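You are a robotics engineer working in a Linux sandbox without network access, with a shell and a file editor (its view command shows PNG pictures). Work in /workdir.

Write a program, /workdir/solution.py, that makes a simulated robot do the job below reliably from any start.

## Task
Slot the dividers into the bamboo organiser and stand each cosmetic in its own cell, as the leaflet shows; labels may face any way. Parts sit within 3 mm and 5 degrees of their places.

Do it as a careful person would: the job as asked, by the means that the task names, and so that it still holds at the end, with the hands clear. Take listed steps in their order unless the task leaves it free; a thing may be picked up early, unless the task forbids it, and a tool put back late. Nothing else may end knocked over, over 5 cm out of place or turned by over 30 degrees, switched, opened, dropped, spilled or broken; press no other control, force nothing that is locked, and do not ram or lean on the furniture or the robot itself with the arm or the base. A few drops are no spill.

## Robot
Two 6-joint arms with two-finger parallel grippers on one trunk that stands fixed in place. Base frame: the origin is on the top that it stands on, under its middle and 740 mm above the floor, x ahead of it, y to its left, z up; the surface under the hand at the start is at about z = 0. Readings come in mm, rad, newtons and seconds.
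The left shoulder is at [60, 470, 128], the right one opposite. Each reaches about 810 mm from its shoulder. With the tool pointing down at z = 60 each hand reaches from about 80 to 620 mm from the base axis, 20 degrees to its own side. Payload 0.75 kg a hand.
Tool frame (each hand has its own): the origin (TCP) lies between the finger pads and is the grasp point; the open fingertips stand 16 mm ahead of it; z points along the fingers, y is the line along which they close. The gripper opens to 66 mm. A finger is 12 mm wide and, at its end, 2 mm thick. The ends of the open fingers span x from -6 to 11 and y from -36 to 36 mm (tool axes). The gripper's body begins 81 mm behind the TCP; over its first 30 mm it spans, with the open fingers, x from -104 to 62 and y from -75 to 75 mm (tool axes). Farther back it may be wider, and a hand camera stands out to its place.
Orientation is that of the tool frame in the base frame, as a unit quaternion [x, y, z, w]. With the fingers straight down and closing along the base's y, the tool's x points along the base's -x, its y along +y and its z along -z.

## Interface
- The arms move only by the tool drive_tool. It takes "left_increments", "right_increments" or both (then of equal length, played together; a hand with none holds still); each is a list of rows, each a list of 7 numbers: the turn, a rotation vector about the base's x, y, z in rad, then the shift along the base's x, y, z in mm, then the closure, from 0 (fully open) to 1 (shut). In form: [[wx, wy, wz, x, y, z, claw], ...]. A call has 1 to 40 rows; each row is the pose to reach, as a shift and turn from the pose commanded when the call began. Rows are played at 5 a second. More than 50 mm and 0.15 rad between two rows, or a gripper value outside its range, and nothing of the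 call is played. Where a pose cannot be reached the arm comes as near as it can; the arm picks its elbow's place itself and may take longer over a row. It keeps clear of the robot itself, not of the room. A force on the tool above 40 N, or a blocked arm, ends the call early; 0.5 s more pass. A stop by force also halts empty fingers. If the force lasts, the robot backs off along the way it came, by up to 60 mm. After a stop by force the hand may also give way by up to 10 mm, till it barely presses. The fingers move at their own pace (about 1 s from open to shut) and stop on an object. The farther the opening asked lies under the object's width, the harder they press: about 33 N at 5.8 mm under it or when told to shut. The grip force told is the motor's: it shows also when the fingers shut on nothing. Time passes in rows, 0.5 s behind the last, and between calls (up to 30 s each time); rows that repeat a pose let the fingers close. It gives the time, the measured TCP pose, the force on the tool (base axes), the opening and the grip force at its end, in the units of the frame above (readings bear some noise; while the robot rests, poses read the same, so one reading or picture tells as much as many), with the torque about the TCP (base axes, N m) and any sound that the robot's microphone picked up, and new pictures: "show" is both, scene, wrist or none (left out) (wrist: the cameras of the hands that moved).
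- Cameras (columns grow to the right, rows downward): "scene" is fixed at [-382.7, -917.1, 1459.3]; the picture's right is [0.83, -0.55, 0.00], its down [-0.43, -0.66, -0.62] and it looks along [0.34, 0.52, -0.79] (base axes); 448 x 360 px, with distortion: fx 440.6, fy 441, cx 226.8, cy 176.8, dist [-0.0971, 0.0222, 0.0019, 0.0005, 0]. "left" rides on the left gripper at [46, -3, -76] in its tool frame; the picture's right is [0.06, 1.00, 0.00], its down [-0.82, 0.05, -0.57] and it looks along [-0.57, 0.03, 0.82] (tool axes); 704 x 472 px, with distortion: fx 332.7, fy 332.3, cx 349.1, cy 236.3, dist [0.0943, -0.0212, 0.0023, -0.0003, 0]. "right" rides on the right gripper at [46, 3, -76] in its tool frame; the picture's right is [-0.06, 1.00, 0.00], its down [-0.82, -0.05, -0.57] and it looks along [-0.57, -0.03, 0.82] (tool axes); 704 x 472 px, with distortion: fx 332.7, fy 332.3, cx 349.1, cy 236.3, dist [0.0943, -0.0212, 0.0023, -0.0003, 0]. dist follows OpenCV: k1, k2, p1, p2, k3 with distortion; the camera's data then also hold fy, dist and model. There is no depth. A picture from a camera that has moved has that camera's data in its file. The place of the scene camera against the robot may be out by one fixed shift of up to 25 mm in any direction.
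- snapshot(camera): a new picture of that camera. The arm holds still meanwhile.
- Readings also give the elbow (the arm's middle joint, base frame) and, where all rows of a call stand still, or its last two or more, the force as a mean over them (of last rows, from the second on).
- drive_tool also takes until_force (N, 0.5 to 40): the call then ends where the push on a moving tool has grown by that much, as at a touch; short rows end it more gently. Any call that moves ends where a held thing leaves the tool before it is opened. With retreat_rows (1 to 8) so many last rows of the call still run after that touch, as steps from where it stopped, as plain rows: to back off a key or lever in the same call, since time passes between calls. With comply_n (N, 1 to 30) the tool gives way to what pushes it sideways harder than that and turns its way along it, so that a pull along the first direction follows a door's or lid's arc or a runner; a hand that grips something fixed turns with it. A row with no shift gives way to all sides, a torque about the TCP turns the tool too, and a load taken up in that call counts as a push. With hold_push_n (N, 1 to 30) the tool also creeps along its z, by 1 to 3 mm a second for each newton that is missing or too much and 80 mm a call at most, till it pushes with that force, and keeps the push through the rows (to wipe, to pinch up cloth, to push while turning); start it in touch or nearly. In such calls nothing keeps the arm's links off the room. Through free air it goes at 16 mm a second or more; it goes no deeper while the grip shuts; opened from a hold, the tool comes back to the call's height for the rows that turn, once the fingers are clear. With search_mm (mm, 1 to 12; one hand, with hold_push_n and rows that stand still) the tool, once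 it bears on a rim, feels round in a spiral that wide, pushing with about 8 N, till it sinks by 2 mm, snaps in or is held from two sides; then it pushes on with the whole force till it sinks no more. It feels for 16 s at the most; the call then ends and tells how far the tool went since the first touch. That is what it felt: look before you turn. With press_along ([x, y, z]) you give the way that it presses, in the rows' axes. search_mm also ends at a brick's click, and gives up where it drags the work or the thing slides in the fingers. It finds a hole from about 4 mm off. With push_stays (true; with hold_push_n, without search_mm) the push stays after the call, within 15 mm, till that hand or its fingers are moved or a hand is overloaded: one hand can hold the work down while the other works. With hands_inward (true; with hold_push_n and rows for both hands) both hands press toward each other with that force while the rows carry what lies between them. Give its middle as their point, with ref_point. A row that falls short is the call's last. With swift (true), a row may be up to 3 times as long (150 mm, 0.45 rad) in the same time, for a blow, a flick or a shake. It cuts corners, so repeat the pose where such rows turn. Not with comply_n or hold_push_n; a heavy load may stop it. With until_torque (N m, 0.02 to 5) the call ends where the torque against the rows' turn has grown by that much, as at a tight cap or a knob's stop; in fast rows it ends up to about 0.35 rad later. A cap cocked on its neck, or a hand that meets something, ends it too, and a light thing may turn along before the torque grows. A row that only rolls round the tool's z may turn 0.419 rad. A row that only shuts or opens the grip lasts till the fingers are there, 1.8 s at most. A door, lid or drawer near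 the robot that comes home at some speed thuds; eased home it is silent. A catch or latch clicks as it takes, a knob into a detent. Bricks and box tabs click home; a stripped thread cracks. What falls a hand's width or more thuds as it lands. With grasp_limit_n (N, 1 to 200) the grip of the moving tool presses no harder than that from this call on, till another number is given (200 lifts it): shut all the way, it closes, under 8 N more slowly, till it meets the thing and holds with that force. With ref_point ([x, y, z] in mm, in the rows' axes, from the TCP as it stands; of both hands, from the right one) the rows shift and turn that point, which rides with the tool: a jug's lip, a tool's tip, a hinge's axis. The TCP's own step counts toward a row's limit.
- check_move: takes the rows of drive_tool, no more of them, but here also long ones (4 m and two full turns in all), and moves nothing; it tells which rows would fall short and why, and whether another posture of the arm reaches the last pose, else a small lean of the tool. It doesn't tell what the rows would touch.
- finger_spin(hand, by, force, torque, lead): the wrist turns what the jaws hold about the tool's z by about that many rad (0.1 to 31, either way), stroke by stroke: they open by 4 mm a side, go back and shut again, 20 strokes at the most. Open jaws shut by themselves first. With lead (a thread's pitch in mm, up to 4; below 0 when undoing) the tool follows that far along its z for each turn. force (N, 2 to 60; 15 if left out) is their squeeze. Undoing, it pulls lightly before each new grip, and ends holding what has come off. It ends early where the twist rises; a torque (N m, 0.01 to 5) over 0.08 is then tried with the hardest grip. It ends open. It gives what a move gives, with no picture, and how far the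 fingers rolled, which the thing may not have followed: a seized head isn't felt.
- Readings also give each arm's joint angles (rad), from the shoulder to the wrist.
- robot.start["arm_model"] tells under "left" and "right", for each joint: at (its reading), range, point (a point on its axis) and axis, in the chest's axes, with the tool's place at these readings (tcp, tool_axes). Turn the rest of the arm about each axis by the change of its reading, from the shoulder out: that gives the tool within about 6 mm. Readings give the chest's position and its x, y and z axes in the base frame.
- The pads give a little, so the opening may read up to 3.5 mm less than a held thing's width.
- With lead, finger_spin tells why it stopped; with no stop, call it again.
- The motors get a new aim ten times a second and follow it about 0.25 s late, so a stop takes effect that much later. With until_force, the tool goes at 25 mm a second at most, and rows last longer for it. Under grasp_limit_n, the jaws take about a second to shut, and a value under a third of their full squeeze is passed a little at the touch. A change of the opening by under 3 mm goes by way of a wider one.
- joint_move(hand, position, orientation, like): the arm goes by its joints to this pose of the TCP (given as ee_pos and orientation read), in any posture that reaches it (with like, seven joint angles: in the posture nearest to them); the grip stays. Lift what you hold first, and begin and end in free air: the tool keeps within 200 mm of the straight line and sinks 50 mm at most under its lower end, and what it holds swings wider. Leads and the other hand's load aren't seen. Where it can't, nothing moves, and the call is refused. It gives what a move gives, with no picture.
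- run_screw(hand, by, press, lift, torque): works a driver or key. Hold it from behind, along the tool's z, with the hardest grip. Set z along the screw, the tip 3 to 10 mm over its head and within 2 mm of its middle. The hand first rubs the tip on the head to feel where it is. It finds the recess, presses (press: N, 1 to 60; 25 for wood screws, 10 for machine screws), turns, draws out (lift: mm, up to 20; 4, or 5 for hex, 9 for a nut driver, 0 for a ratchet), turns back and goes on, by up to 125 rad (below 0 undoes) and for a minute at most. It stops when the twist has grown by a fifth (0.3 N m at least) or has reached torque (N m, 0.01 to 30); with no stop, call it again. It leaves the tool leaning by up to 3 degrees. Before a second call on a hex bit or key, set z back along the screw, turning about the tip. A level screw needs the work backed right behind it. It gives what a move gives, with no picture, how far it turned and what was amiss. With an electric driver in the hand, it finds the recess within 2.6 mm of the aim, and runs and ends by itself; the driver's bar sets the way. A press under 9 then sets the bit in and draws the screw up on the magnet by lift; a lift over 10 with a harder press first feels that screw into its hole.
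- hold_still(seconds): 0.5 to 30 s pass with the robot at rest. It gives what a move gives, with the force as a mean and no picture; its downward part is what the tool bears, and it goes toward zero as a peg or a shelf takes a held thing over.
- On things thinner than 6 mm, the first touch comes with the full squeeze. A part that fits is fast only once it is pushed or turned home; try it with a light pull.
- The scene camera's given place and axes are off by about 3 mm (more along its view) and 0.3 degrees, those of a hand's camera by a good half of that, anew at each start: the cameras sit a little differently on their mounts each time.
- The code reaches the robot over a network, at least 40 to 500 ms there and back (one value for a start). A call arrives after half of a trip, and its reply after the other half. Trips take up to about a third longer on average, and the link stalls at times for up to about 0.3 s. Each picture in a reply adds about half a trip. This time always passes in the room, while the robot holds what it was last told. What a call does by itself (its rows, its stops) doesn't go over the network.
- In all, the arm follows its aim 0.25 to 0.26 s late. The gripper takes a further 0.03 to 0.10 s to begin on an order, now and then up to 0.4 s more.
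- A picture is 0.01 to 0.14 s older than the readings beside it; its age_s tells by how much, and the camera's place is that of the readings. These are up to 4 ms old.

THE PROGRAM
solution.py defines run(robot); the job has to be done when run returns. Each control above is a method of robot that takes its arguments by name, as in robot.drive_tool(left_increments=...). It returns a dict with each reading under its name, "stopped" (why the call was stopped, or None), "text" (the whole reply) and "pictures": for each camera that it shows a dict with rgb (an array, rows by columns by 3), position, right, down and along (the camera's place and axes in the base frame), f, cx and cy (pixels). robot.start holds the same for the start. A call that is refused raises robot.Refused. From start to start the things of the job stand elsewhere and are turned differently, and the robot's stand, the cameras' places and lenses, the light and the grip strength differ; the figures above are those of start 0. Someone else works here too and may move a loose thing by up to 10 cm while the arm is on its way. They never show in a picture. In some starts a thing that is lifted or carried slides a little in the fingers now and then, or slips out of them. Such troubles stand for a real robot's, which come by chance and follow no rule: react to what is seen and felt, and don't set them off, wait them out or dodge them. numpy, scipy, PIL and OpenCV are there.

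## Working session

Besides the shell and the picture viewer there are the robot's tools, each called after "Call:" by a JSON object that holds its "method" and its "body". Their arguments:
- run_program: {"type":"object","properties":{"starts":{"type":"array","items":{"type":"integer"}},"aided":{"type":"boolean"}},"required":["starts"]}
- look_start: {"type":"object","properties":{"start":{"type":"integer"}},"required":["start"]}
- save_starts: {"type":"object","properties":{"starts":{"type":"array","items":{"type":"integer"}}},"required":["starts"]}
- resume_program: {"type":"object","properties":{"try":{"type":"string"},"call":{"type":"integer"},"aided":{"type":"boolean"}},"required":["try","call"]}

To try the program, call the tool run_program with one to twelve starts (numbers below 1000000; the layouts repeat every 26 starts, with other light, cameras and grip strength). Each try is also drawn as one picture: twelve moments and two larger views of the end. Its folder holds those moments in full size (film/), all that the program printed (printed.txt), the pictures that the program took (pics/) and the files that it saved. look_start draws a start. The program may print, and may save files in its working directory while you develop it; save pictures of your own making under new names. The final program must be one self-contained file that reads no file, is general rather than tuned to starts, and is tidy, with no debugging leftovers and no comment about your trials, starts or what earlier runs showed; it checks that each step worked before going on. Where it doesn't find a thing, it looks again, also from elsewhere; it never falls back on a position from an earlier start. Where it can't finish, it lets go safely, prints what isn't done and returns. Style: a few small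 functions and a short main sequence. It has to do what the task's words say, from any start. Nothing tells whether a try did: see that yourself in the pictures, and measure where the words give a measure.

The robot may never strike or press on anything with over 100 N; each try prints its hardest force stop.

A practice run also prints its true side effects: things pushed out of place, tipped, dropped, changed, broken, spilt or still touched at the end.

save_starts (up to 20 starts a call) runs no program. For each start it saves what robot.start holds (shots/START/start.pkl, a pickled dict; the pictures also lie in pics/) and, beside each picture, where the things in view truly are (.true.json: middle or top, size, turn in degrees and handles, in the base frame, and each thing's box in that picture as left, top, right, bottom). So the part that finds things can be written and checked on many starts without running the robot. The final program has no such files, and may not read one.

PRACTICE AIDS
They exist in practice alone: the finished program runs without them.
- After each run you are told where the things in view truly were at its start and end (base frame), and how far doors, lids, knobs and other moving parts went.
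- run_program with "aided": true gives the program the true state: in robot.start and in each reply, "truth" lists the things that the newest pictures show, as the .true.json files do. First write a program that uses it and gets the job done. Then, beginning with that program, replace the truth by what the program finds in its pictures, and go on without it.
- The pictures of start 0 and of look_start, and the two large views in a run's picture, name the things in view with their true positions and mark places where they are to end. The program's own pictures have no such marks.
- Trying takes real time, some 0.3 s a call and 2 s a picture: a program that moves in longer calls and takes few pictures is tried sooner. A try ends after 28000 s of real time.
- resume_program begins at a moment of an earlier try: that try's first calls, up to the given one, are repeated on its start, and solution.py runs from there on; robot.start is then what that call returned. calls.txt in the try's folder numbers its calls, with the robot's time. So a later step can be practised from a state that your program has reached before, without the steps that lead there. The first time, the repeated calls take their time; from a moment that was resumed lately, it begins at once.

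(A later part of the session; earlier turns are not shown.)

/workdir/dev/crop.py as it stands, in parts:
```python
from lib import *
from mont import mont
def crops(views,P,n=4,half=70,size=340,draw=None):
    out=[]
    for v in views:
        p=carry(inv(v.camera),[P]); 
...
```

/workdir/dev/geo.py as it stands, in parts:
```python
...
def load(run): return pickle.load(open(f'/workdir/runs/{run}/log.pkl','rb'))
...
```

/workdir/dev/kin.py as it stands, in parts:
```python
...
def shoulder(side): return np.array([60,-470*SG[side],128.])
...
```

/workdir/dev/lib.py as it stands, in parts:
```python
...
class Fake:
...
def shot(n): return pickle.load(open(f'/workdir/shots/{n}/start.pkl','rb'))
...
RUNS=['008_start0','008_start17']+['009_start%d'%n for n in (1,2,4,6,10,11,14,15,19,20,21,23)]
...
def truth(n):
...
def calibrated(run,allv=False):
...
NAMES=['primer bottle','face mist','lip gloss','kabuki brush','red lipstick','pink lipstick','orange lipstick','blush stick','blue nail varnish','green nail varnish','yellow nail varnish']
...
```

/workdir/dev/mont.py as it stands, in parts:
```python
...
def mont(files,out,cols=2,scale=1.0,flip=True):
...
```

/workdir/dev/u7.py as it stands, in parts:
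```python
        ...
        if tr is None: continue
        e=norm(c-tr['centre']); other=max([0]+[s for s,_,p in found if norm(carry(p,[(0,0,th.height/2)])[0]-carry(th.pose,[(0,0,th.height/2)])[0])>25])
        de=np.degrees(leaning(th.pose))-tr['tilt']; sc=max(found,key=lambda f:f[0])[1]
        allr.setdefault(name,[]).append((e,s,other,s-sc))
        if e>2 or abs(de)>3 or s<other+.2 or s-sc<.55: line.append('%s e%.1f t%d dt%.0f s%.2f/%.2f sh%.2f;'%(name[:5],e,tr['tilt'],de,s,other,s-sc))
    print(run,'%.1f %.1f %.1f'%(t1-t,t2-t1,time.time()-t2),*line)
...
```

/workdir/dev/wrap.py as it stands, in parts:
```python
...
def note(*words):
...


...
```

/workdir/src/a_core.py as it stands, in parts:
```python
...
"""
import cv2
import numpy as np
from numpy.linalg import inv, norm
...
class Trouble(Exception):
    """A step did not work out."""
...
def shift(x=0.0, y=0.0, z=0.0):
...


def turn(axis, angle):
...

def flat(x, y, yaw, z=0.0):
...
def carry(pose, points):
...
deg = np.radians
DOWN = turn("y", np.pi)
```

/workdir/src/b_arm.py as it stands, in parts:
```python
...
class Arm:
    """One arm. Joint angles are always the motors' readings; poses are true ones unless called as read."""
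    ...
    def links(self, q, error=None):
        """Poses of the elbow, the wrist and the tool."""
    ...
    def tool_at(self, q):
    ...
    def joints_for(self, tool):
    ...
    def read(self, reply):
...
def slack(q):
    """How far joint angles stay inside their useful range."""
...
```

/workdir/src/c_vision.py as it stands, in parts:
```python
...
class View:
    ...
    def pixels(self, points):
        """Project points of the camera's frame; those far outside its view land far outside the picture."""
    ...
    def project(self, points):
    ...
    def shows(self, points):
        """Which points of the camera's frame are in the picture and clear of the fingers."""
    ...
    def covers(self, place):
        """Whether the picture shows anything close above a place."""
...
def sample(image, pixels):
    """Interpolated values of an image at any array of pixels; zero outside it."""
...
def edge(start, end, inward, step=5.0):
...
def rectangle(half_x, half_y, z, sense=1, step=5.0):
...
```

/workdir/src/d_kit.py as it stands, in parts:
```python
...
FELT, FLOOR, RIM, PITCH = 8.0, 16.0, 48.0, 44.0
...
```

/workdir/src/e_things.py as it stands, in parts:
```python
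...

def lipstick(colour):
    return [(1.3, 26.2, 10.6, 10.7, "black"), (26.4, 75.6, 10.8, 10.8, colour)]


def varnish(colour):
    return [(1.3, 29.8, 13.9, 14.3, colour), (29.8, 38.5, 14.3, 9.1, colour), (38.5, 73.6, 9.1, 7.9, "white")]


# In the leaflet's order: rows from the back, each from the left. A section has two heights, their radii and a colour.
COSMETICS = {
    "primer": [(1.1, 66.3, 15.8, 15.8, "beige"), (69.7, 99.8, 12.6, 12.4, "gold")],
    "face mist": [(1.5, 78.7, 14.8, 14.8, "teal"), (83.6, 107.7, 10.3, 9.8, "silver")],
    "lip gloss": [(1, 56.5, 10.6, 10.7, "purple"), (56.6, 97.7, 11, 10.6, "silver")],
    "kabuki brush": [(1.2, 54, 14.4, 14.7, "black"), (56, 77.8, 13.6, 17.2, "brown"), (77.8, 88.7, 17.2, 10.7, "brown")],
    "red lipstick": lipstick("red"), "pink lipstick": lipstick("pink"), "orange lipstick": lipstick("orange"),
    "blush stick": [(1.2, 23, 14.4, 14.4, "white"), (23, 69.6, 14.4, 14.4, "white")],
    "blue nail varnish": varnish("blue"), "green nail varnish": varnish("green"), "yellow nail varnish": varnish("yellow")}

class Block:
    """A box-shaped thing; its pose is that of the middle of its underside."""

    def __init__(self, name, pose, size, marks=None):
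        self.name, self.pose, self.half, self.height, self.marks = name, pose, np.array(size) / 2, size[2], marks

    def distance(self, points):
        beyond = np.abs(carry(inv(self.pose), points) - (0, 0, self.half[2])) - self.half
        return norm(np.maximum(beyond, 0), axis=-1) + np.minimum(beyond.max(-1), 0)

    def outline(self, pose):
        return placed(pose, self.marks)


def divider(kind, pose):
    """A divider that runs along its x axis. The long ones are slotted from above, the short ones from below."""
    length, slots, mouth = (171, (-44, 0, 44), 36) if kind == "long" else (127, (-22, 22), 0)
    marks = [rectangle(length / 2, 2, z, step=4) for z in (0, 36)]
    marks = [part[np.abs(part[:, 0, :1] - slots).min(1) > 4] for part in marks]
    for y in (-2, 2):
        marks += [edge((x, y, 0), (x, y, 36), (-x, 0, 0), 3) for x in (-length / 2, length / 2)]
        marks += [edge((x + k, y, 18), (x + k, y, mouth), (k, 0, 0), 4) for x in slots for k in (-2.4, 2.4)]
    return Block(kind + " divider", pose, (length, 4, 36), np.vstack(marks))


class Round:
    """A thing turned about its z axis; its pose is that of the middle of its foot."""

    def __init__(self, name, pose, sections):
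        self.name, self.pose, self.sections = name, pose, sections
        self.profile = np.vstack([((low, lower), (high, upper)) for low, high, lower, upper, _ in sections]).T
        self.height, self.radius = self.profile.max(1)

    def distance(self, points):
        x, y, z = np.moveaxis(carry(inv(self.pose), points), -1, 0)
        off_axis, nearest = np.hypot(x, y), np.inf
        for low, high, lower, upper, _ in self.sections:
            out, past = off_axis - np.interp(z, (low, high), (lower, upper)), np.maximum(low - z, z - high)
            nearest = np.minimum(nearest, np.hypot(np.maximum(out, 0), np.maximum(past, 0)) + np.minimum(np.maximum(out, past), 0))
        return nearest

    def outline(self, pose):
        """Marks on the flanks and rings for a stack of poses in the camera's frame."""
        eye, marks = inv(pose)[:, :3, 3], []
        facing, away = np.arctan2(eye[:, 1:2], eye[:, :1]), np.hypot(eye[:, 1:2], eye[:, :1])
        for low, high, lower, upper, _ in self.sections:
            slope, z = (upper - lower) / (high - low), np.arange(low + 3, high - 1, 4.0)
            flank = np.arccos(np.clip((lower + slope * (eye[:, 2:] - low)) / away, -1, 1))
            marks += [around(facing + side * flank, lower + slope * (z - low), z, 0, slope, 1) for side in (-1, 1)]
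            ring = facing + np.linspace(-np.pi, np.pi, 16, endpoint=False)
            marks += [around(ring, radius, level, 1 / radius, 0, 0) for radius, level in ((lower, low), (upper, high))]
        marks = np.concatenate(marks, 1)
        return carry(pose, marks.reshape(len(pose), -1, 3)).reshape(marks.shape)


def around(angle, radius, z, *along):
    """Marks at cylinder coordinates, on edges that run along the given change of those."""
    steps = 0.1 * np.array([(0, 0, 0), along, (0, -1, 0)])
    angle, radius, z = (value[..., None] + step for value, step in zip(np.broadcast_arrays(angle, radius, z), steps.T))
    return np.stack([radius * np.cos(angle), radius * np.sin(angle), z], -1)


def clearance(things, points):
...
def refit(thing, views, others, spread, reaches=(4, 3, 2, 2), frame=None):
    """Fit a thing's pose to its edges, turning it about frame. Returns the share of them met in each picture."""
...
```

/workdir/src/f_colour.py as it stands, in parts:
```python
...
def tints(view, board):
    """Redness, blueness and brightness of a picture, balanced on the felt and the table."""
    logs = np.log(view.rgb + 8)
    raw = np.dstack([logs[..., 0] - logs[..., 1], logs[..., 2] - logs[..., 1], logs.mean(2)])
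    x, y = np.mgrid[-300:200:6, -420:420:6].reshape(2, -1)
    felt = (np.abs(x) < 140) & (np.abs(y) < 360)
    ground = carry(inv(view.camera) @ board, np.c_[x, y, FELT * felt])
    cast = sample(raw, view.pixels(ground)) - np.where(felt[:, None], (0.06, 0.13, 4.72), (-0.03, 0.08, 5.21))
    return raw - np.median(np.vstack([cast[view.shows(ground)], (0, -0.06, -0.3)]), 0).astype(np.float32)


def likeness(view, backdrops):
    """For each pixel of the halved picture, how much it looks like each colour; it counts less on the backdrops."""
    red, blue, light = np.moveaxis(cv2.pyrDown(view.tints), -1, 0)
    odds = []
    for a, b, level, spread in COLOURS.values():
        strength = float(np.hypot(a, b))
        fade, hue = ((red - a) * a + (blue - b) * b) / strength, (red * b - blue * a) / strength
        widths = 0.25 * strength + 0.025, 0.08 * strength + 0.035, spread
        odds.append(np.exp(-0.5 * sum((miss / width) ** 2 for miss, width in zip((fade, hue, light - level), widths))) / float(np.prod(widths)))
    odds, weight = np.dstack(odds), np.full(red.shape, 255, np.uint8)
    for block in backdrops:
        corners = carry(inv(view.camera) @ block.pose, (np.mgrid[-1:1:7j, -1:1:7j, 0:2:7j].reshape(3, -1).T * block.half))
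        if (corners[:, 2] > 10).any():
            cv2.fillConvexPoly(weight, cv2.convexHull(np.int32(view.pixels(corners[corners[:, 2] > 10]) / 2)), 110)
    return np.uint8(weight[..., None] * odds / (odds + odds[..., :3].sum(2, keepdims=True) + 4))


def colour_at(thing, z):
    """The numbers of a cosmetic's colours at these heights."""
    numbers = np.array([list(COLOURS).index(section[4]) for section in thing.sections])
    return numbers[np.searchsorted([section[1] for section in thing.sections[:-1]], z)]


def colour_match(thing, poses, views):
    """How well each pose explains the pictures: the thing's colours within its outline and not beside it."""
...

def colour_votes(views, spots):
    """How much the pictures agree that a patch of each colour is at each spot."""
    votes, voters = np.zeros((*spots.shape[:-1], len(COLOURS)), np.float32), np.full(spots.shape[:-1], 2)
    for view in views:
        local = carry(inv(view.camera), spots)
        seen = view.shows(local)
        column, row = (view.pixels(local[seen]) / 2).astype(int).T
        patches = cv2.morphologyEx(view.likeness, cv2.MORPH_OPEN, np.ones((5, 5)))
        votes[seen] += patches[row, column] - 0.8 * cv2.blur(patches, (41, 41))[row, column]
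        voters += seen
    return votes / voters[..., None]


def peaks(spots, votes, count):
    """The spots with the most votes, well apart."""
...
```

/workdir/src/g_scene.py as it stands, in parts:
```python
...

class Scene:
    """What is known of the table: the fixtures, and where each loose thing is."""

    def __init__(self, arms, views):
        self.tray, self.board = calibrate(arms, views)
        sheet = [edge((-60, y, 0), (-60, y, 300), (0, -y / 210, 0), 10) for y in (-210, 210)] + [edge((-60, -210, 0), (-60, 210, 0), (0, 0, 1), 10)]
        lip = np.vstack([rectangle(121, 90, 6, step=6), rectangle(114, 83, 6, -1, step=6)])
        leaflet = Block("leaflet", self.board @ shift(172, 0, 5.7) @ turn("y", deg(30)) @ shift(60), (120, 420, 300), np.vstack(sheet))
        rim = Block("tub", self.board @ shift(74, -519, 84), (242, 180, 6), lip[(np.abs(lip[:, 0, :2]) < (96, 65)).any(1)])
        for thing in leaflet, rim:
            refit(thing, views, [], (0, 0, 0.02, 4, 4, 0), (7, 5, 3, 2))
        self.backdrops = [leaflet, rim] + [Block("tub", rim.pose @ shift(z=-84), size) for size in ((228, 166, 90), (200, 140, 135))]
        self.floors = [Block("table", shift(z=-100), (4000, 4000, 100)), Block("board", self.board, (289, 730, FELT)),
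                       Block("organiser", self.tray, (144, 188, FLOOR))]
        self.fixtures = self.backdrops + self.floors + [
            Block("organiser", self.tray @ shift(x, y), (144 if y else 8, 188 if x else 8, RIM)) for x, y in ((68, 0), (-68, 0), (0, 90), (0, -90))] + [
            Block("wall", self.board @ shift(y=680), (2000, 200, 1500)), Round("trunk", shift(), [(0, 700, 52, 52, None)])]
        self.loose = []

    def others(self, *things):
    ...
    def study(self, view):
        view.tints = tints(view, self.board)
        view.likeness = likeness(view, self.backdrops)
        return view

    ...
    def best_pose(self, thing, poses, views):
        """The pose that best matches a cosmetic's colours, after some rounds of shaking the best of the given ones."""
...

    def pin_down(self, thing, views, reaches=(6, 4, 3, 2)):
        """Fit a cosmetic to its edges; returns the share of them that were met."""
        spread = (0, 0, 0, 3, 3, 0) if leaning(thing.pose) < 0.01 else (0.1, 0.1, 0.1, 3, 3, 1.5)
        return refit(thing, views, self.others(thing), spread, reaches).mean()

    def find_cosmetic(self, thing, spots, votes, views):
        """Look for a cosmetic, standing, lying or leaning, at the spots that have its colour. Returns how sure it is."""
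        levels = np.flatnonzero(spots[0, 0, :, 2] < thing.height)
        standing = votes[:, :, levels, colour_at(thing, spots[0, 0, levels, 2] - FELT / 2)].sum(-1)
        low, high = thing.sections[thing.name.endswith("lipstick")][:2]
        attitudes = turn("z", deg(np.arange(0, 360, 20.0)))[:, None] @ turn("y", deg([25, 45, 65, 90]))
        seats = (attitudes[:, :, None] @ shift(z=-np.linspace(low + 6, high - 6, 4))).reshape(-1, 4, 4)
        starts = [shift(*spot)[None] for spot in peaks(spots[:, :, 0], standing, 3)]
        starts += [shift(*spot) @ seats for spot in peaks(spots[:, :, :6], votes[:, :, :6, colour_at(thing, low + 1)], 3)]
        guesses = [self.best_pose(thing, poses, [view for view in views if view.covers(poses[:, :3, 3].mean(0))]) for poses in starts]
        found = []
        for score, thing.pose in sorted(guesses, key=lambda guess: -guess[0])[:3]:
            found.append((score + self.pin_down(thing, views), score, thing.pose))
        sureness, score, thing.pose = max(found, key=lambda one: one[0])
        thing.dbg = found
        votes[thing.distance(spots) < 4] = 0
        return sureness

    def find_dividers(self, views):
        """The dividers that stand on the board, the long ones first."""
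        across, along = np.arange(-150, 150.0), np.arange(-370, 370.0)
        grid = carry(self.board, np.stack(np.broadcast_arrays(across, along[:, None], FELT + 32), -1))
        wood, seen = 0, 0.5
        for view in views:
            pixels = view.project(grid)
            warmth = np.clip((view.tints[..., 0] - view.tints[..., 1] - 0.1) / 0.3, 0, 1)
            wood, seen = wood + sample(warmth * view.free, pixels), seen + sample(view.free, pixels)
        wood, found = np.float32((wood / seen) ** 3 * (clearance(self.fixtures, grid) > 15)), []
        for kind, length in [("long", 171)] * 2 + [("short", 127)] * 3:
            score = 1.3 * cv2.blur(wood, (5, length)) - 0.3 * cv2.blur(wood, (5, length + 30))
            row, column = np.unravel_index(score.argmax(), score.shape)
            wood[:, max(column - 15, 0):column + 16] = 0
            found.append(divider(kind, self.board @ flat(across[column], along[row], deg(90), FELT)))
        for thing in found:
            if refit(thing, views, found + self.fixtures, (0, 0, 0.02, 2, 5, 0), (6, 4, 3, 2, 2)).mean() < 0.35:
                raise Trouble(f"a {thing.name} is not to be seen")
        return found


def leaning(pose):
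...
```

View /workdir/v/p.png

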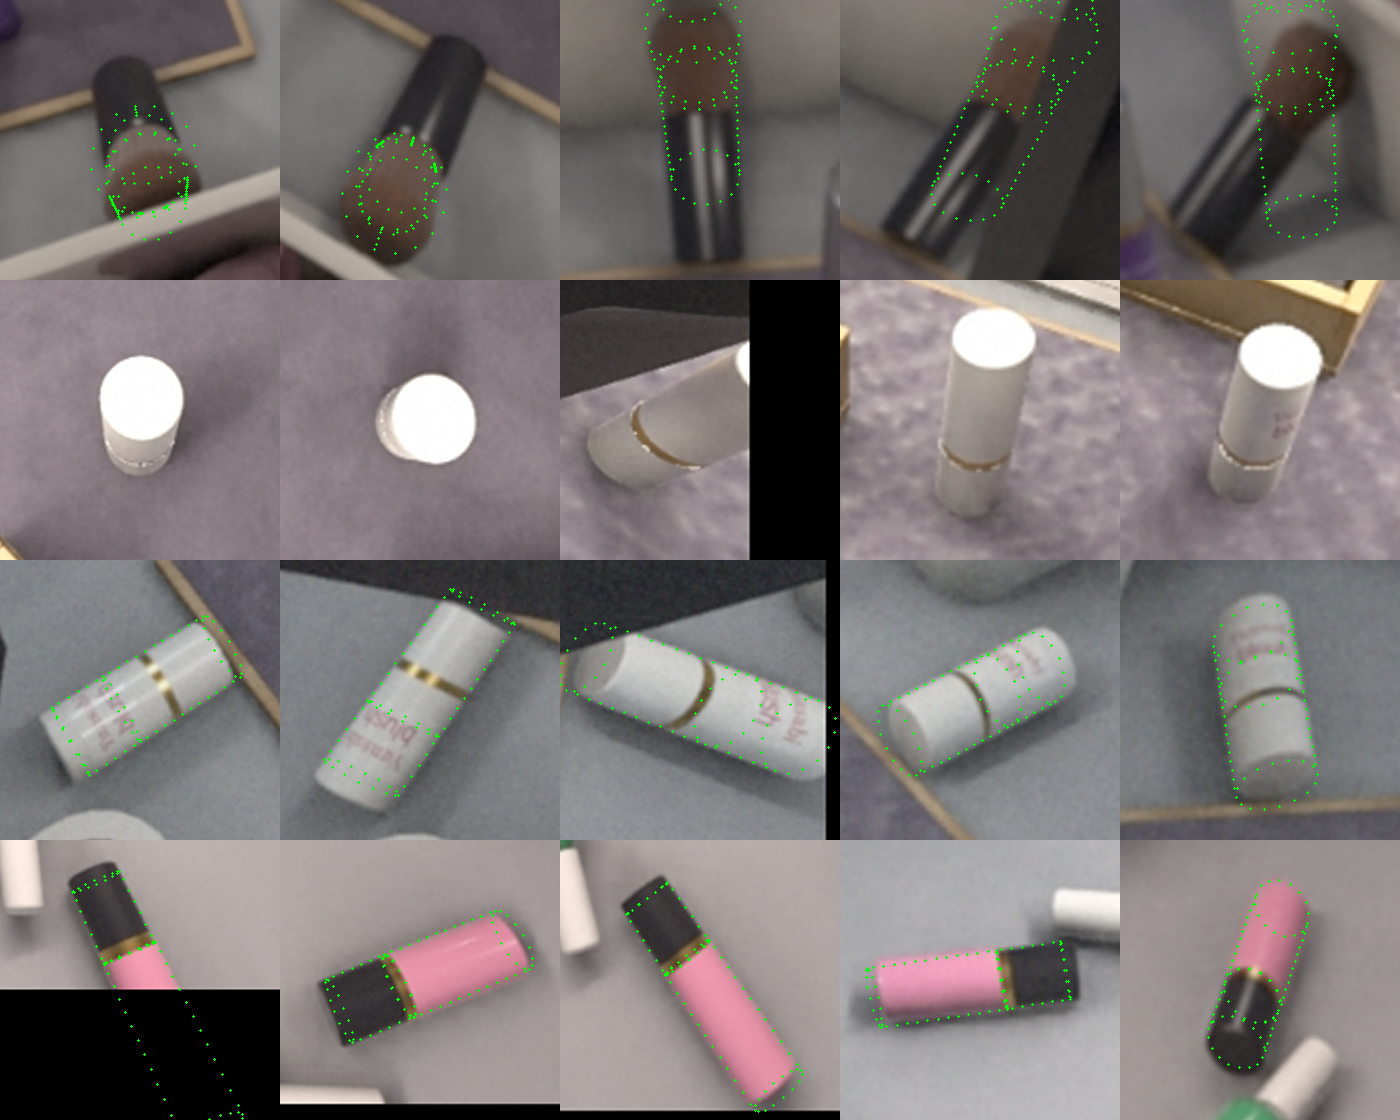

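```bash
cd /workdir && cat > dev/u11.py <<'E'
from lib import *
KEY=dict(zip(COSMETICS,NAMES)); P={}
for run in RUNS[:8]:
    arms,views,tray,board=calibrated(run); poses=pickle.load(open(f'/tmp/{run}.poses','rb')); TT=[tints(v,board) for v in views]
    for name,pose in poses.items():
        th=Round(name,pose,COSMETICS[name]); z=np.arange(0,110,.5); r=np.interp(z,*th.profile)
        for v,t in zip(views,TT):
            e=(inv(pose)@v.camera)[:3,3]
            if np.hypot(*e[:2])<.6*(e[2]-30) or norm(e)>380: continue
            for d in(-.6,0,.6):
                a=np.arctan2(e[1],e[0])+d; p=carry(inv(v.camera)@pose,np.c_[r*np.cos(a),r*np.sin(a),z])
                if v.shows(p).all(): P.setdefault(name,[]).append(sample(t,v.pixels(p)))
for name,zs in (('pink lipstick',(20,30)),('red lipstick',(20,30)),('blush stick',(18,28)),('lip gloss',(51,61)),('kabuki brush',(50,60)),('primer',(64,74))):
    m=np.median(P[name],0); print(name,len(P[name]),zs); s=slice(zs[0]*2,zs[1]*2+1)
    for c in range(3): print('  ',' '.join('%5.2f'%x for x in m[s,c]))
E
cd dev && python u11.py
cat > u6.py <<'E'
from lib import *
from crop import *
arms,views,tray,board=calibrated('009_start15')
def dr(v):
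    a=np.linspace(0,6.28,60); return v.project(np.vstack([np.c_[60+r*np.cos(a),s*470+r*np.sin(a),0*a+z] for s in(1,-1) for r,z in ((100,0),(60,60))]))
ims=crops(views,(100,-420,10),3,150,380,dr)+crops(views,(130,400,10),1,150,380,dr)
mont(ims,'/workdir/v/p.png',4,1,False)
E
python u6.py
```

```text
pink lipstick 12 (20, 30)
    0.06  0.07  0.09  0.10  0.10  0.11  0.14  0.16  0.18  0.20  0.22  0.22  0.23  0.23  0.24  0.26  0.28  0.30  0.32  0.34  0.36
    0.14  0.13  0.11  0.10  0.07  0.03 -0.02 -0.06 -0.09 -0.11 -0.13 -0.14 -0.14 -0.13 -0.11 -0.08 -0.06 -0.03  0.00  0.04  0.08
    3.71  3.68  3.66  3.63  3.61  3.61  3.63  3.69  3.78  3.86  3.97  4.09  4.20  4.27  4.37  4.41  4.48  4.54  4.61  4.63  4.66
red lipstick 12 (20, 30)
   -0.01 -0.01 -0.00  0.00  0.02  0.04  0.05  0.07  0.09  0.11  0.13  0.14  0.16  0.17  0.19  0.22  0.26  0.29  0.35  0.40  0.45
    0.08  0.08  0.07  0.05  0.04 -0.02 -0.07 -0.10 -0.13 -0.17 -0.19 -0.20 -0.21 -0.21 -0.21 -0.21 -0.20 -0.19 -0.19 -0.18 -0.15
    3.84  3.83  3.80  3.78  3.75  3.74  3.76  3.77  3.83  3.94  4.07  4.21  4.31  4.38  4.45  4.51  4.52  4.52  4.51  4.48  4.43
blush stick 17 (18, 28)
    0.01  0.01  0.01  0.01  0.02  0.02  0.02  0.02  0.02  0.03  0.03  0.04  0.05  0.06  0.07  0.08  0.08  0.08  0.08  0.06  0.05
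    0.03  0.04  0.03  0.04  0.04  0.04  0.04  0.03  0.02  0.01  0.00 -0.01 -0.04 -0.05 -0.07 -0.08 -0.07 -0.05 -0.04 -0.03 -0.02
    4.83  4.84  4.84  4.84  4.83  4.84  4.85  4.84  4.84  4.84  4.83  4.84  4.80  4.74  4.67  4.64  4.57  4.57  4.63  4.69  4.74
lip gloss 2 (51, 61)
    0.30  0.29  0.29  0.30  0.31  0.32  0.31  0.30  0.28  0.27  0.26  0.26  0.25  0.24  0.22  0.20  0.17  0.13  0.10  0.09  0.07
    0.69  0.69  0.68  0.68  0.67  0.65  0.62  0.57  0.51  0.43  0.36  0.29  0.30  0.24  0.18  0.13  0.11  0.09  0.07  0.07  0.09
    3.97  3.97  3.98  3.97  3.97  3.96  3.96  3.96  3.97  4.02  4.05  4.06  4.07  4.07  4.07  4.07  4.10  4.13  4.16  4.20  4.23
kabuki brush 9 (50, 60)
    0.02  0.02  0.02  0.03  0.02  0.02  0.02  0.02  0.02  0.05  0.08  0.08  0.09  0.09  0.09  0.08  0.09  0.09  0.09  0.09  0.09
    0.12  0.11  0.12  0.13  0.13  0.14  0.12  0.13  0.11  0.10  0.11  0.09  0.06  0.06  0.06  0.05  0.05  0.05  0.05  0.04  0.04
    3.80  3.80  3.78  3.76  3.77  3.76  3.75  3.74  3.73  3.70  3.75  3.86  4.03  4.09  4.18  4.21  4.25  4.29  4.29  4.32  4.33
primer 9 (64, 74)
    0.20  0.20  0.20  0.19  0.19  0.18  0.17  0.16  0.16  0.16  0.17  0.20  0.24  0.27  0.29  0.31  0.31  0.31  0.30  0.30  0.30
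   -0.18 -0.18 -0.18 -0.19 -0.19 -0.19 -0.18 -0.17 -0.18 -0.18 -0.21 -0.26 -0.34 -0.41 -0.48 -0.55 -0.56 -0.59 -0.58 -0.58 -0.59
    5.01  5.05  5.08  5.13  5.19  5.24  5.33  5.38  5.39  5.36  5.25  4.97  4.77  4.61  4.50  4.39  4.38  4.37  4.37  4.37  4.37
```

View /workdir/v/p.png

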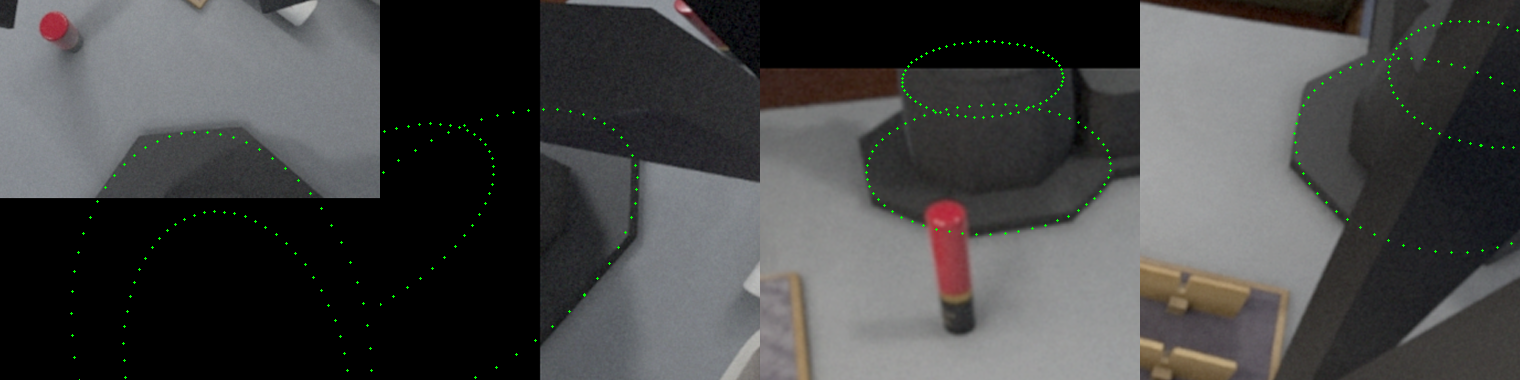

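```bash
cd /workdir && python - <<'E'
s=open('src/e_things.py').read()
s=s.replace('[(1.3, 26.2, 10.6, 10.7, "black"), (26.4, 75.6, 10.8, 10.8, colour)]','[(1, 25.4, 10.6, 10.7, "black"), (29.2, 75.6, 10.8, 10.8, colour)]')
s=s.replace('[(1.2, 23, 14.4, 14.4, "white"), (23, 69.6, 14.4, 14.4, "white")]','[(1, 24.5, 14.4, 14.4, "white"), (27.8, 69.6, 14.4, 14.4, "white")]')
open('src/e_things.py','w').write(s)
s=open('src/f_colour.py').read()
s=s.replace('''    return raw - np.median(np.vstack([cast[view.shows(ground)], (0, -0.06, -0.3)]), 0).astype(np.float32)
''','''    raw -= np.median(np.vstack([cast[view.shows(ground)], (0, -0.06, -0.3)]), 0).astype(np.float32)
    raw[view.rgb.min(2) > 235, :2] = 0
    return raw


def covered(view, blocks):
    """Which pixels of the halved picture look toward the blocks."""
    mask = np.zeros(np.array(view.free.shape) // 2, np.uint8)
    for block in blocks:
        points = carry(inv(view.camera) @ block.pose, np.mgrid[-1:1:15j, -1:1:15j, 0:2:5j].reshape(3, -1).T * block.half)
        if (points[:, 2] > 10).any():
            cv2.fillConvexPoly(mask, cv2.convexHull(np.int32(view.pixels(points[points[:, 2] > 10]) / 2)), 1)
    return mask > 0
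''')
s=s.replace("def likeness(view, backdrops):","def likeness(view, board, backdrops):")
old=s[s.index("    odds, weight = np.dstack(odds)"):s.index("def colour_at")]
s=s.replace(old,'''    on_board = covered(view, [board])
    ground = np.where(on_board, odds[0] + 0.1 * odds[1], odds[1] + odds[2]) + 4
    weight = np.where(covered(view, backdrops), np.float32(110), np.float32(255))
    return np.dstack([np.uint8(weight * one / (one + ground)) for one in odds])


''')
open('src/f_colour.py','w').write(s)
s=open('src/g_scene.py').read()
s=s.replace("likeness(view, self.backdrops)","likeness(view, self.floors[1], self.backdrops)")
s=s.replace("""Round("trunk", shift(), [(0, 700, 52, 52, None)])]
""","""Round("trunk", shift(), [(0, 700, 52, 52, None)])] + [
            Round("shoulder", shift(60, y), [(0, 12, 105, 105, None), (12, 180, 68, 68, None)]) for y in (-470, 470)]
""")
old=s[s.index("    def pin_down("):s.index("    def find_cosmetic(")]
s=s.replace(old,'''    def pin_down(self, thing, views):
        """Fit a cosmetic to its edges, trying either end up unless it stands. Returns how sure the fit is."""
        starts, spread, found = [thing.pose], (0, 0, 0, 3, 3, 0), []
        if leaning(thing.pose) > 0.01:
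            ends = np.array([np.eye(4), shift(z=thing.height) @ turn("x", np.pi)])
            starts, spread = (thing.pose @ ends[:, None] @ shift(z=[-4.0, 0, 4])).reshape(-1, 4, 4), (0.1, 0.1, 0.1, 3, 3, 1.5)
        scores = colour_match(thing, np.array(starts), views)
        for thing.pose in np.array(starts)[scores > scores.max() - 0.2]:
            share = refit(thing, views, self.others(thing), spread, (6, 4, 3, 2)).mean()
            found.append((share + 0.5 * colour_match(thing, thing.pose[None], views)[0], thing.pose))
        note("pin", thing.name, np.array([f[0] for f in found]))
        sureness, thing.pose = max(found, key=lambda one: one[0])
        return sureness

''')
old=s[s.index("        starts = [shift(*spot)[None]"):s.index("        votes[thing.distance")]
s=s.replace(old,'''        found = []
        for upright, fallen in zip(peaks(spots[:, :, 0], standing, 8), peaks(spots[:, :, :6], votes[:, :, :6, colour_at(thing, low + 1)], 8)):
            for spot, poses in (upright, shift(*upright)[None]), (fallen, shift(*fallen) @ seats):
                near = [view for view in views if view.covers(spot)]
                thing.pose = self.best_pose(thing, poses, near)[1]
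                found.append((self.pin_down(thing, near), thing.pose))
                if found[-1][0] > SURE:
                    break
            sureness, thing.pose = max(found, key=lambda one: one[0])
            if sureness > SURE:
                break
        thing.dbg = found
''')
s=s.replace("class Scene:","SURE = 0.88\n\n\nclass Scene:")
open('src/g_scene.py','w').write(s)
s=open('dev/u7.py').read()
s=s.replace("for s,_,p in found","for s,p in found").replace("sc=max(found,key=lambda f:f[0])[1]","sc=len(found)").replace("(e,s,other,s-sc)","(e,s,other,sc)").replace("or s<other+.2 or s-sc<.55","or s<other+.2 or s<.9 or tr['tilt']").replace("sh%.2f;'","n%d;'").replace("other,s-sc))\n    print","other,sc))\n    print")
open('dev/u7.py','w').write(s)
E
cd dev && export OMP_NUM_THREADS=1 OPENBLAS_NUM_THREADS=1 && python u7.py; V=1 python u7.py 009_start15 009_start21 | grep 'pin blush'
```

```text
008_start0 5.9 0.9 7.2 lip g e0.6 t0 dt0 s0.86/0.47 n16; blue  e1.0 t91 dt-1 s1.00/0.49 n2;
008_start17 5.7 0.9 3.0 blue  e0.8 t57 dt0 s1.05/0.48 n2; yello e0.7 t50 dt1 s1.03/0.00 n2;
009_start1 4.9 1.0 2.7 pink  e1.0 t90 dt1 s1.13/0.42 n2;
009_start2 5.6 0.8 3.8 lip g e0.7 t0 dt0 s0.88/0.00 n1; kabuk e0.8 t50 dt-0 s0.92/0.42 n6;
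009_start4 5.2 1.1 2.8 lip g e0.5 t0 dt0 s0.89/0.00 n1; green e0.9 t91 dt0 s1.06/0.36 n2;
009_start6 5.4 0.9 2.7 red l e0.7 t39 dt-0 s0.93/0.31 n2;
009_start10 5.3 0.8 3.9 green e0.9 t91 dt0 s1.06/0.34 n2; blush e0.3 t0 dt0 s0.88/0.55 n3;
009_start11 5.4 0.9 7.1 yello e0.9 t91 dt2 s1.03/0.71 n12;
009_start14 5.3 0.9 2.7 face  e0.8 t90 dt-0 s1.11/0.36 n2;
009_start15 5.2 1.1 5.2 pink  e0.8 t90 dt1 s1.12/0.48 n2; blush e0.9 t90 dt0 s1.10/0.68 n4;
009_start19 4.9 0.8 2.5 prime e0.1 t90 dt-0 s1.28/0.27 n2;
009_start20 5.0 1.0 3.1 pink  e0.9 t90 dt1 s1.02/0.54 n2; green e0.6 t91 dt-0 s1.14/0.00 n2;
009_start21 5.6 0.9 3.4 blush e0.9 t90 dt0 s1.09/0.58 n2;
009_start23 5.4 1.0 3.0 pink  e0.8 t90 dt2 s1.12/0.36 n2; yello e1.0 t91 dt-3 s1.02/0.00 n2;
face mist [0.21 1.07 0.   1.  ] [0.18 1.   0.   1.  ] [0.8  1.17 0.36 2.  ]
lip gloss [0.33 1.01 0.   1.  ] [0.2  0.86 0.   1.  ] [ 0.74  1.12  0.47 16.  ]
red lipstick [0.42 1.13 0.   1.  ] [0.22 0.93 0.   1.  ] [1.17 1.24 0.31 2.  ]
pink lipstick [0.38 1.16 0.   1.  ] [0.2  1.02 0.   1.  ] [0.95 1.24 0.54 2.  ]
orange lipstick [0.37 1.15 0.   1.  ] [0.21 1.08 0.   1.  ] [0.77 1.23 0.   1.  ]
blue nail varnish [0.25 1.09 0.   1.  ] [0.2 1.  0.  1. ] [0.99 1.21 0.49 2.  ]
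green nail varnish [0.47 1.06 0.   1.  ] [0.21 0.98 0.   1.  ] [0.92 1.14 0.36 2.  ]
yellow nail varnish [0.35 1.06 0.   1.  ] [0.2  0.95 0.   1.  ] [ 1.02  1.19  0.71 12.  ]
primer [0.28 1.16 0.   1.  ] [0.13 1.07 0.   1.  ] [0.95 1.28 0.27 2.  ]
kabuki brush [1.67 1.05 0.   1.  ] [0.77 0.92 0.   1.  ] [1.87 1.13 0.42 6.  ]
blush stick [0.29 1.05 0.   1.  ] [0.22 0.88 0.   1.  ] [0.93 1.11 0.68 4.  ]
pin blush stick [0.55]
pin blush stick [0.68 0.67 0.67 0.64 0.64 0.67]
pin blush stick [0.46]
pin blush stick [1.06 1.07 0.91 0.95 1.1  1.1 ]
pin blush stick [0.58]
pin blush stick [1.08 1.07 1.09 0.99 0.99 1.01]
```

```bash
cd /workdir && python - <<'E'
s=open('src/f_colour.py').read()
s=s.replace('''def colour_votes(''','''def ring_match(thing, views):
    """How golden the pictures are where a cosmetic's ring should be; this tells the ends of a plain one apart."""
    level, yellow = (thing.sections[0][1] + thing.sections[1][0]) / 2, [0.0]
    for view in views:
        local = inv(view.camera) @ thing.pose
        facing = np.arctan2(*inv(local)[[1, 0], 3])
        points = carry(local, around(facing + np.linspace(-1, 1, 9), thing.sections[0][3], level, 0, 0, 1)[:, 0])
        yellow += list(-sample(view.tints, view.pixels(points[view.shows(points)]))[:, 1])
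    return np.mean(np.clip(yellow, 0, 0.25))


def colour_votes(''')
open('src/f_colour.py','w').write(s)

s=open('src/e_things.py').read()
s=s.replace('''def lipstick(colour):
    return [(1, 25.4, 10.6, 10.7, "black"), (29.2, 75.6, 10.8, 10.8, colour)]''','''def lipstick(colour):
    return [(1, 25.4, 10.6, 10.7, "black"), (29.2, 75.6, 10.8, 10.8, colour)], (60, 50, 38)''')
s=s.replace('(38.5, 73.6, 9.1, 7.9, "white")]','(38.5, 73.6, 9.1, 7.9, "white")], (58, 51, 16)')
old=s[s.index("# In the leaflet's order"):s.index("class Block:")]
s=s.replace(old,'''# In the leaflet's order: rows from the back, each from the left. Each has sections (two heights, the radii
# there and a colour) and the heights at which to grip it, the best first.
COSMETICS = {
    "primer": ([(1.1, 66.3, 15.8, 15.8, "beige"), (69.7, 99.8, 12.6, 12.4, "gold")], (84, 50)),
    "face mist": ([(1.5, 78.7, 14.8, 14.8, "teal"), (83.6, 107.7, 10.3, 9.8, "silver")], (96, 62)),
    "lip gloss": ([(1, 56.5, 10.6, 10.7, "purple"), (56.6, 97.7, 11, 10.6, "silver")], (82, 70, 45)),
    "kabuki brush": ([(1.2, 54, 14.4, 14.7, "black"), (56, 77.8, 13.6, 17.2, "brown"), (77.8, 88.7, 17.2, 10.7, "brown")], (75, 40)),
    "red lipstick": lipstick("red"), "pink lipstick": lipstick("pink"), "orange lipstick": lipstick("orange"),
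    "blush stick": ([(1, 24.5, 14.4, 14.4, "white"), (27.8, 69.6, 14.4, 14.4, "white")], (55, 45, 35)),
    "blue nail varnish": varnish("blue"), "green nail varnish": varnish("green"), "yellow nail varnish": varnish("yellow")}


''')
old=s[s.index("def divider(kind"):s.index("class Round:")]
s=s.replace(old,'''class Divider(Block):
    """A divider that runs along its x axis. The long ones are slotted from above, the short ones from below."""

    spins = turn("z", np.array([0, np.pi]))

    def __init__(self, kind, pose):
        length, slots, mouth, holds = (171, (-44, 0, 44), 36, (22, -22)) if kind == "long" else (127, (-22, 22), 0, (0, 42, -42))
        marks = [rectangle(length / 2, 2, z, step=4) for z in (0, 36)]
        marks = [part[np.abs(part[:, 0, :1] - slots).min(1) > 4] for part in marks]
        for y in (-2, 2):
            marks += [edge((x, y, 0), (x, y, 36), (-x, 0, 0), 3) for x in (-length / 2, length / 2)]
            marks += [edge((x + k, y, 18), (x + k, y, mouth), (k, 0, 0), 4) for x in slots for k in (-2.4, 2.4)]
        super().__init__(kind + " divider", pose, (length, 4, 36), np.vstack(marks))
        self.holds = [((x, 0, 22), 4, 2.0 * (abs(x) > 30)) for x in holds]
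        self.shell = np.mgrid[-1:1:21j, 0:1, 0:2:3j].reshape(3, -1).T * self.half


''')
s=s.replace('''    def distance(self, points):
        x, y, z = np.moveaxis(carry(inv(self.pose), points), -1, 0)''','''    def distance(self, points):
        x, y, z = np.moveaxis(carry(inv(self.pose), points), -1, 0)''')
old=s[s.index("    def outline(self, pose):\n        \"\"\"Marks on the flanks"):s.index("def around(")]
s=s.replace(old,'''
class Cosmetic(Round):
    """A bottle, stick or brush. A hold is a place to grip, the width there and how much less it is liked."""

    spins = turn("z", deg(np.arange(0, 360, 15.0)))

    def __init__(self, name):
        super().__init__(name, None, COSMETICS[name][0])
        self.holds = [((0, 0, z), 2 * np.interp(z + np.arange(-9, 10), *self.profile).max(), (self.height - z - 14) / 8) for z in COSMETICS[name][1]]
        z = np.linspace(0, self.height, 9)
        self.shell = around(deg(np.arange(0, 360, 45))[:, None], np.interp(z, *self.profile), z, 0, 0, 1)[:, :, 0].reshape(-1, 3)

'''+old)
open('src/e_things.py','w').write(s)

s=open('src/g_scene.py').read()
s=s.replace("found.append(divider(kind","found.append(Divider(kind")
s=s.replace('''            found.append((share + 0.5 * colour_match(thing, thing.pose[None], views)[0], thing.pose))
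        note("pin", thing.name, np.array([f[0] for f in found]))
        sureness, thing.pose = max(found, key=lambda one: one[0])
''','''            found.append((share + 0.5 * colour_match(thing, thing.pose[None], views)[0], ring_match(thing, views), thing.pose))
        note("pin", thing.name, np.array([f[:2] for f in found]).ravel())
        sureness, _, thing.pose = max(found, key=lambda one: one[0] + 2 * one[1])
''')
s=s.replace("        thing.dbg = found\n","")
s=s.replace('''    def find_dividers(''','''    def find_cosmetics(self, things, views):
        """Search the whole table for these cosmetics, the plain-coloured ones last. Returns those that are not seen."""
        self.loose = [thing for thing in self.loose if thing not in things]
        spots = np.moveaxis(np.mgrid[20:680:6.0, -540:480:6, 12:100:8], 0, -1)
        votes, missing = colour_votes(views, spots) * (clearance(self.others(), spots) > 3)[..., None], []
        for thing in sorted(things, key=lambda one: one.sections[1][4] in ("gold", "brown") or one.sections[0][4] == "white"):
            (self.loose if self.find_cosmetic(thing, spots, votes, views) > LIKELY else missing).append(thing)
        return missing

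    def find_dividers(''')
s=s.replace("SURE = 0.88","SURE, LIKELY = 0.85, 0.72")
open('src/g_scene.py','w').write(s)

open('src/h_plan.py','w').write('''# ---------------------------------------------------------------- planning

BITE = shift(3, 0, 7)
LIFT, STAND_OFF, PLAY = 55.0, 50.0, 7.0
# The hand behind the fingers as balls (x, y, z, radius): its rail, its camera, its bracket and the wrist.
BODY = np.array([(x, y, -87, 21) for x in (-20, 10) for y in np.linspace(-62, 62, 9)] + [(32, 0, -90, 18), (51, 0, -81, 19)]
                + [(x, y, -117, 32) for x in (-55, -75, -95) for y in (-6, 6)] + [(0, 0, z, 42) for z in (-120, -150, -180, -210)])


def hand_balls(gap):
    z = np.array([16.7, 11, 5, -2, -10, -20, -30, -42, -55, -68])
    near, far, inner, outer = (np.interp(z, (-68, -55, -40, -20, 0, 16.7), sizes) for sizes in (
        (-30, -27, -22, -14.6, -7.3, -1.2), (28, 26, 22, 15.3, 12, 9.1), (8, 6.5, 5, 3.2, 1.5, 0), (45, 29, 27, 19, 10, 2)))
    return np.vstack([np.c_[x, side * (gap / 2 + y), z, np.clip(-z / 20, 0, 4)]
                      for x in (near, (near + far) / 2, far) for y in (inner, outer) for side in (-1, 1)] + [BODY])


def room(arm, q, balls, things):
    """How far the arm, and the balls that ride on its tool, keep from the things."""
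    elbow, wrist, tool = arm.links(q)
    forearm = np.linspace(elbow[..., :3, 3], wrist[..., :3, 3], 6, axis=-2)
    points, radii = np.concatenate([carry(tool, balls[:, :3]), forearm], -2), np.r_[balls[:, 3], 75, 50, 45, 45, 45, 45]
    return (clearance(things, points) - radii).min(-1)


def lift_off(scene, thing):
    """The shift that lifts a thing clear: straight up, unless something overhangs it."""
    angles = deg(np.arange(0, 360, 45))
    ways = np.vstack([(0, 0, LIFT), np.c_[18 * np.cos(angles), 18 * np.sin(angles), np.full(8, LIFT)]])
    points = carry(thing.pose, thing.shell) + ways[:, None, None] * np.array([0.4, 0.7, 1])[:, None, None]
    free = np.minimum(clearance(scene.others(thing, *scene.floors), points).min((1, 2)), 8)
    return shift(*ways[np.argmax(free + 5 * (np.arange(9) == 0)) if isinstance(thing, Cosmetic) else 0])


def rate(scene, arm, thing, pose, grips, gap, lift, ignore=()):
    """For each grip on a thing at this pose: the best spin about the thing's axis, and its score (below 0: no way)."""
    tools = (pose @ thing.spins @ grips[:, None]).reshape(-1, 4, 4)
    stations = [tools, tools @ shift(z=-STAND_OFF), lift @ tools, tools @ shift(z=-STAND_OFF / 2), shift(*lift[:3, 3] / 2) @ tools]
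    q = arm.joints_for(np.array(stations))
    itself = copy(thing)
    itself.pose = pose
    near = [other for other in scene.others(thing, *scene.floors, *ignore) if other.distance(pose[None, :3, 3])[0] < 330 or other.name == "wall"]
    reach, slant = slack(q).min(0), np.degrees(leaning(tools @ DOWN))
    free = np.where((reach > 0.03) & (slant < 68), 14.0, -1.0)
    for number, angles in enumerate(q):
        left = free > 0
        touchable = scene.floors + [itself] * (number in (0, 3))
        clear = room(arm, angles[left], hand_balls(gap), touchable) > 1.5
        free[left] = np.minimum(free[left], np.where(clear, room(arm, angles[left], hand_balls(gap), near) - 2, -1))
    score = np.where(free > 0, 10 + 6 * np.sqrt(np.abs(free)) + 40 * np.minimum(reach, 0.25) - slant / 6 - slant ** 2 / 600, -1).reshape(len(grips), -1)
    return thing.spins[score.argmax(1)], score.max(1)


Move = namedtuple("Move", "score arm width spin grip goal lift")


def plan(scene, arms, thing, goal, start=None, ignore=()):
    """The best way for one hand to take a thing to the goal; None if there is none."""
    moves = []
    start, lift = (thing.pose, lift_off(scene, thing)) if start is None else (start, shift(z=LIFT))
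    for arm in arms:
        for place, width, dislike in thing.holds:
            grips = shift(*place) @ turn("y", deg(np.arange(-90, 91, 10.0))) @ DOWN @ inv(BITE)
            spins, taking = rate(scene, arm, thing, start, grips, width + 2 * PLAY, lift, ignore)
            grips, spins, taking = grips[taking > 0], spins[taking > 0], taking[taking > 0]
            if len(grips):
                turns, leaving = rate(scene, arm, thing, goal, grips, width + PLAY + 2, shift(z=LIFT), ignore)
                moves += [Move(0.6 * min(one, two) + 0.2 * (one + two) - dislike, arm, width, spin, grip, goal @ end, lift)
                          for one, two, grip, spin, end in zip(taking, leaving, grips, spins, turns) if two > 0]
    return max(moves, key=lambda move: move.score, default=None)


def free_spots(scene, arms, thing, goal):
    """Level places with room to stand a thing on its way to the goal, the best first."""
    spots = np.moveaxis(np.mgrid[110:560:10.0, -400:400:10, 30:31], 0, -1)[:, :, 0]
    ground = scene.ground(spots)
    level = np.all([scene.ground(spots + (x, y, 0)) == ground for x in (-22, 22) for y in (-22, 22)], 0) & (ground < FLOOR)
    merit = np.minimum(clearance(scene.others(thing, *scene.floors), spots), 85) - 999 * ~level - 99 * (clearance(scene.stands, spots) < 40)
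    for place in thing.pose, goal:
        arm = min(arms, key=lambda one: norm(one.shoulder[:2, 3] - place[:2, 3]))
        distance = norm(spots[..., :2] - arm.shoulder[:2, 3], axis=-1)
        merit -= 0.4 * np.maximum(distance - 490, 0) + 0.4 * np.maximum(260 - distance, 0)
    return [shift(*spot[:2], scene.ground(spot[None])[0]) for spot in peaks(spots, merit, 8)]


def exits(arm, q):
    """Joint angles above the given ones from which to travel on, the best first."""
    tool = arm.tool_at(q)
    aside = np.vstack([(0, 0)] + [size * np.array([np.cos(angle), np.sin(angle)]) for size in (50, 100, 160) for angle in deg(np.arange(0, 360, 30))])
    ways = np.array([(x, y, max(height - tool[2, 3], 0)) for height in (240, 200, 160, 0) for x, y in aside])
    ways = ways[np.argsort(norm(ways[:, :2], axis=1) - 1.5 * ways[:, 2], kind="stable")]
    angles = arm.joints_for(shift(*ways.T) @ tool)
    return angles[(slack(angles) > 0.02) & (np.abs(angles - q).max(1) < 1.5)]


def route(scene, arm, goal, balls, load=None):
    """Joint angles that lead up from where the arm is, across and down to the goal, clear of everything."""
    things = scene.others(load)

    def clear(start, end, margin):
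        count = int(max(norm((arm.tool_at(start) - arm.tool_at(end))[:3, 3]) / 10, np.abs(end - start).max() / 0.08)) + 2
        return room(arm, np.linspace(start, end, count), balls, things).min() > margin

    for wish in (22, 14, 8, 3):
        ends = [(q, min(wish, room(arm, q, balls, things) - 1.5)) for q in (arm.q, goal)]
        ups, downs = (list(islice((via for via in exits(arm, q) if clear(q, via, margin)), 4)) for q, margin in ends)
        for middle in [], [arm.joints_for(stance(300, -250 * arm.sign, 260, 0, 0))]:
            for up, down in product(ups, downs):
                way = [up, *middle, down]
                if all(clear(start, end, wish) for start, end in zip(way, way[1:])):
                    note("route", wish, len(middle), arm.tool_at(up)[:3, 3], arm.tool_at(down)[:3, 3])
                    return [*way, goal]
    raise Trouble(f"the {arm.side} arm has no free way")


def stance(x, y, z, yaw, tilt):
    return flat(x, y, deg(yaw), z) @ turn("y", deg(tilt)) @ DOWN
''')
s=open('src/a_core.py').read()
s=s.replace('import cv2\n','from collections import namedtuple\nfrom copy import copy\nfrom itertools import islice, product\n\nimport cv2\n')
open('src/a_core.py','w').write(s)
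E
cat > dev/w1.py <<'E'
"""offline planning on true layouts"""
from lib import *
import time
KEY=dict(zip(COSMETICS,NAMES))
def world(n):
    st=shot(n); F=Fake(st); arms=[Arm(F,s) for s in('left','right')]; T=truth(n)
    d=sorted(T['dividers']); ox=[x for x in(295,345) if all(min(abs(p[0]-(x-92+54*k)) for k in range(5))<1.5 for p in d)][0]; tray=flat(ox,d[0][1]-245,0)
    globals()['calibrate']=None
    import lib; lib.calibrate=lambda a,v:(tray,tray@shift(20)); S=Scene(arms,[])
    D=[Divider('long' if k<2 else 'short',tray@flat(-92+54*k,245,deg(90),8)) for k in range(5)]; S.loose=list(D); C=[]
    S.stands=[Block('stand',d.pose,(110,20,12)) for d in D]
    for name in COSMETICS:
        t=T.get(KEY[name]); 
        if t is None: continue
        c=Cosmetic(name); C.append(c); S.loose.append(c)
        if t['tilt']<3: c.pose=shift(*t['centre'][:2],t['foot_top_z'][0])
        else: c.pose=None; c.t=t
    return arms,S,D,C
if __name__=='__main__':
    for n in range(26):
        T=truth(n); print(n,[k for k in NAMES if k not in T],[(k[:4],t['centre'],t['yaw'],t['tilt']) for k,t in T.items() if k in NAMES and t['tilt']>2])
E
cd dev && python w1.py
```

```text
0 [] [('blue', [97.0, -261.0, 14.0], -93.0, 91)]
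1 ['primer bottle'] [('pink', [283.0, -387.0, 11.0], 179.0, 90)]
2 [] [('kabu', [446.0, -379.0, 40.0], 51.0, 50)]
3 [] []
4 [] [('gree', [93.0, -263.0, 14.0], 93.0, 91)]
5 [] []
6 [] [('red ', [486.0, 103.0, 36.0], 23.0, 39)]
7 ['primer bottle'] []
8 [] []
9 [] []
10 [] [('gree', [95.0, -100.0, 14.0], -91.0, 91)]
11 [] [('yell', [380.0, -386.0, 14.0], -11.0, 91)]
12 [] []
13 [] []
14 [] [('face', [166.0, -4.0, 15.0], -90.0, 90)]
15 ['orange lipstick'] [('pink', [174.0, 77.0, 11.0], 90.0, 90), ('blus', [276.0, -387.0, 14.0], 179.0, 90)]
16 ['primer bottle'] []
17 [] [('blue', [359.0, -389.0, 31.0], 18.0, 57), ('yell', [412.0, -389.0, 34.0], -12.0, 50)]
18 [] []
19 [] [('prim', [250.0, -364.0, 16.0], -1.0, 90)]
20 [] [('pink', [92.0, 121.0, 11.0], -84.0, 90), ('gree', [158.0, 150.0, 14.0], -101.0, 91)]
21 ['primer bottle', 'face mist'] [('blus', [122.0, -146.0, 14.0], -93.0, 90)]
22 [] []
23 [] [('pink', [124.0, -247.0, 11.0], 91.0, 90), ('yell', [108.0, -60.0, 14.0], -96.0, 91)]
24 [] []
25 [] []
```

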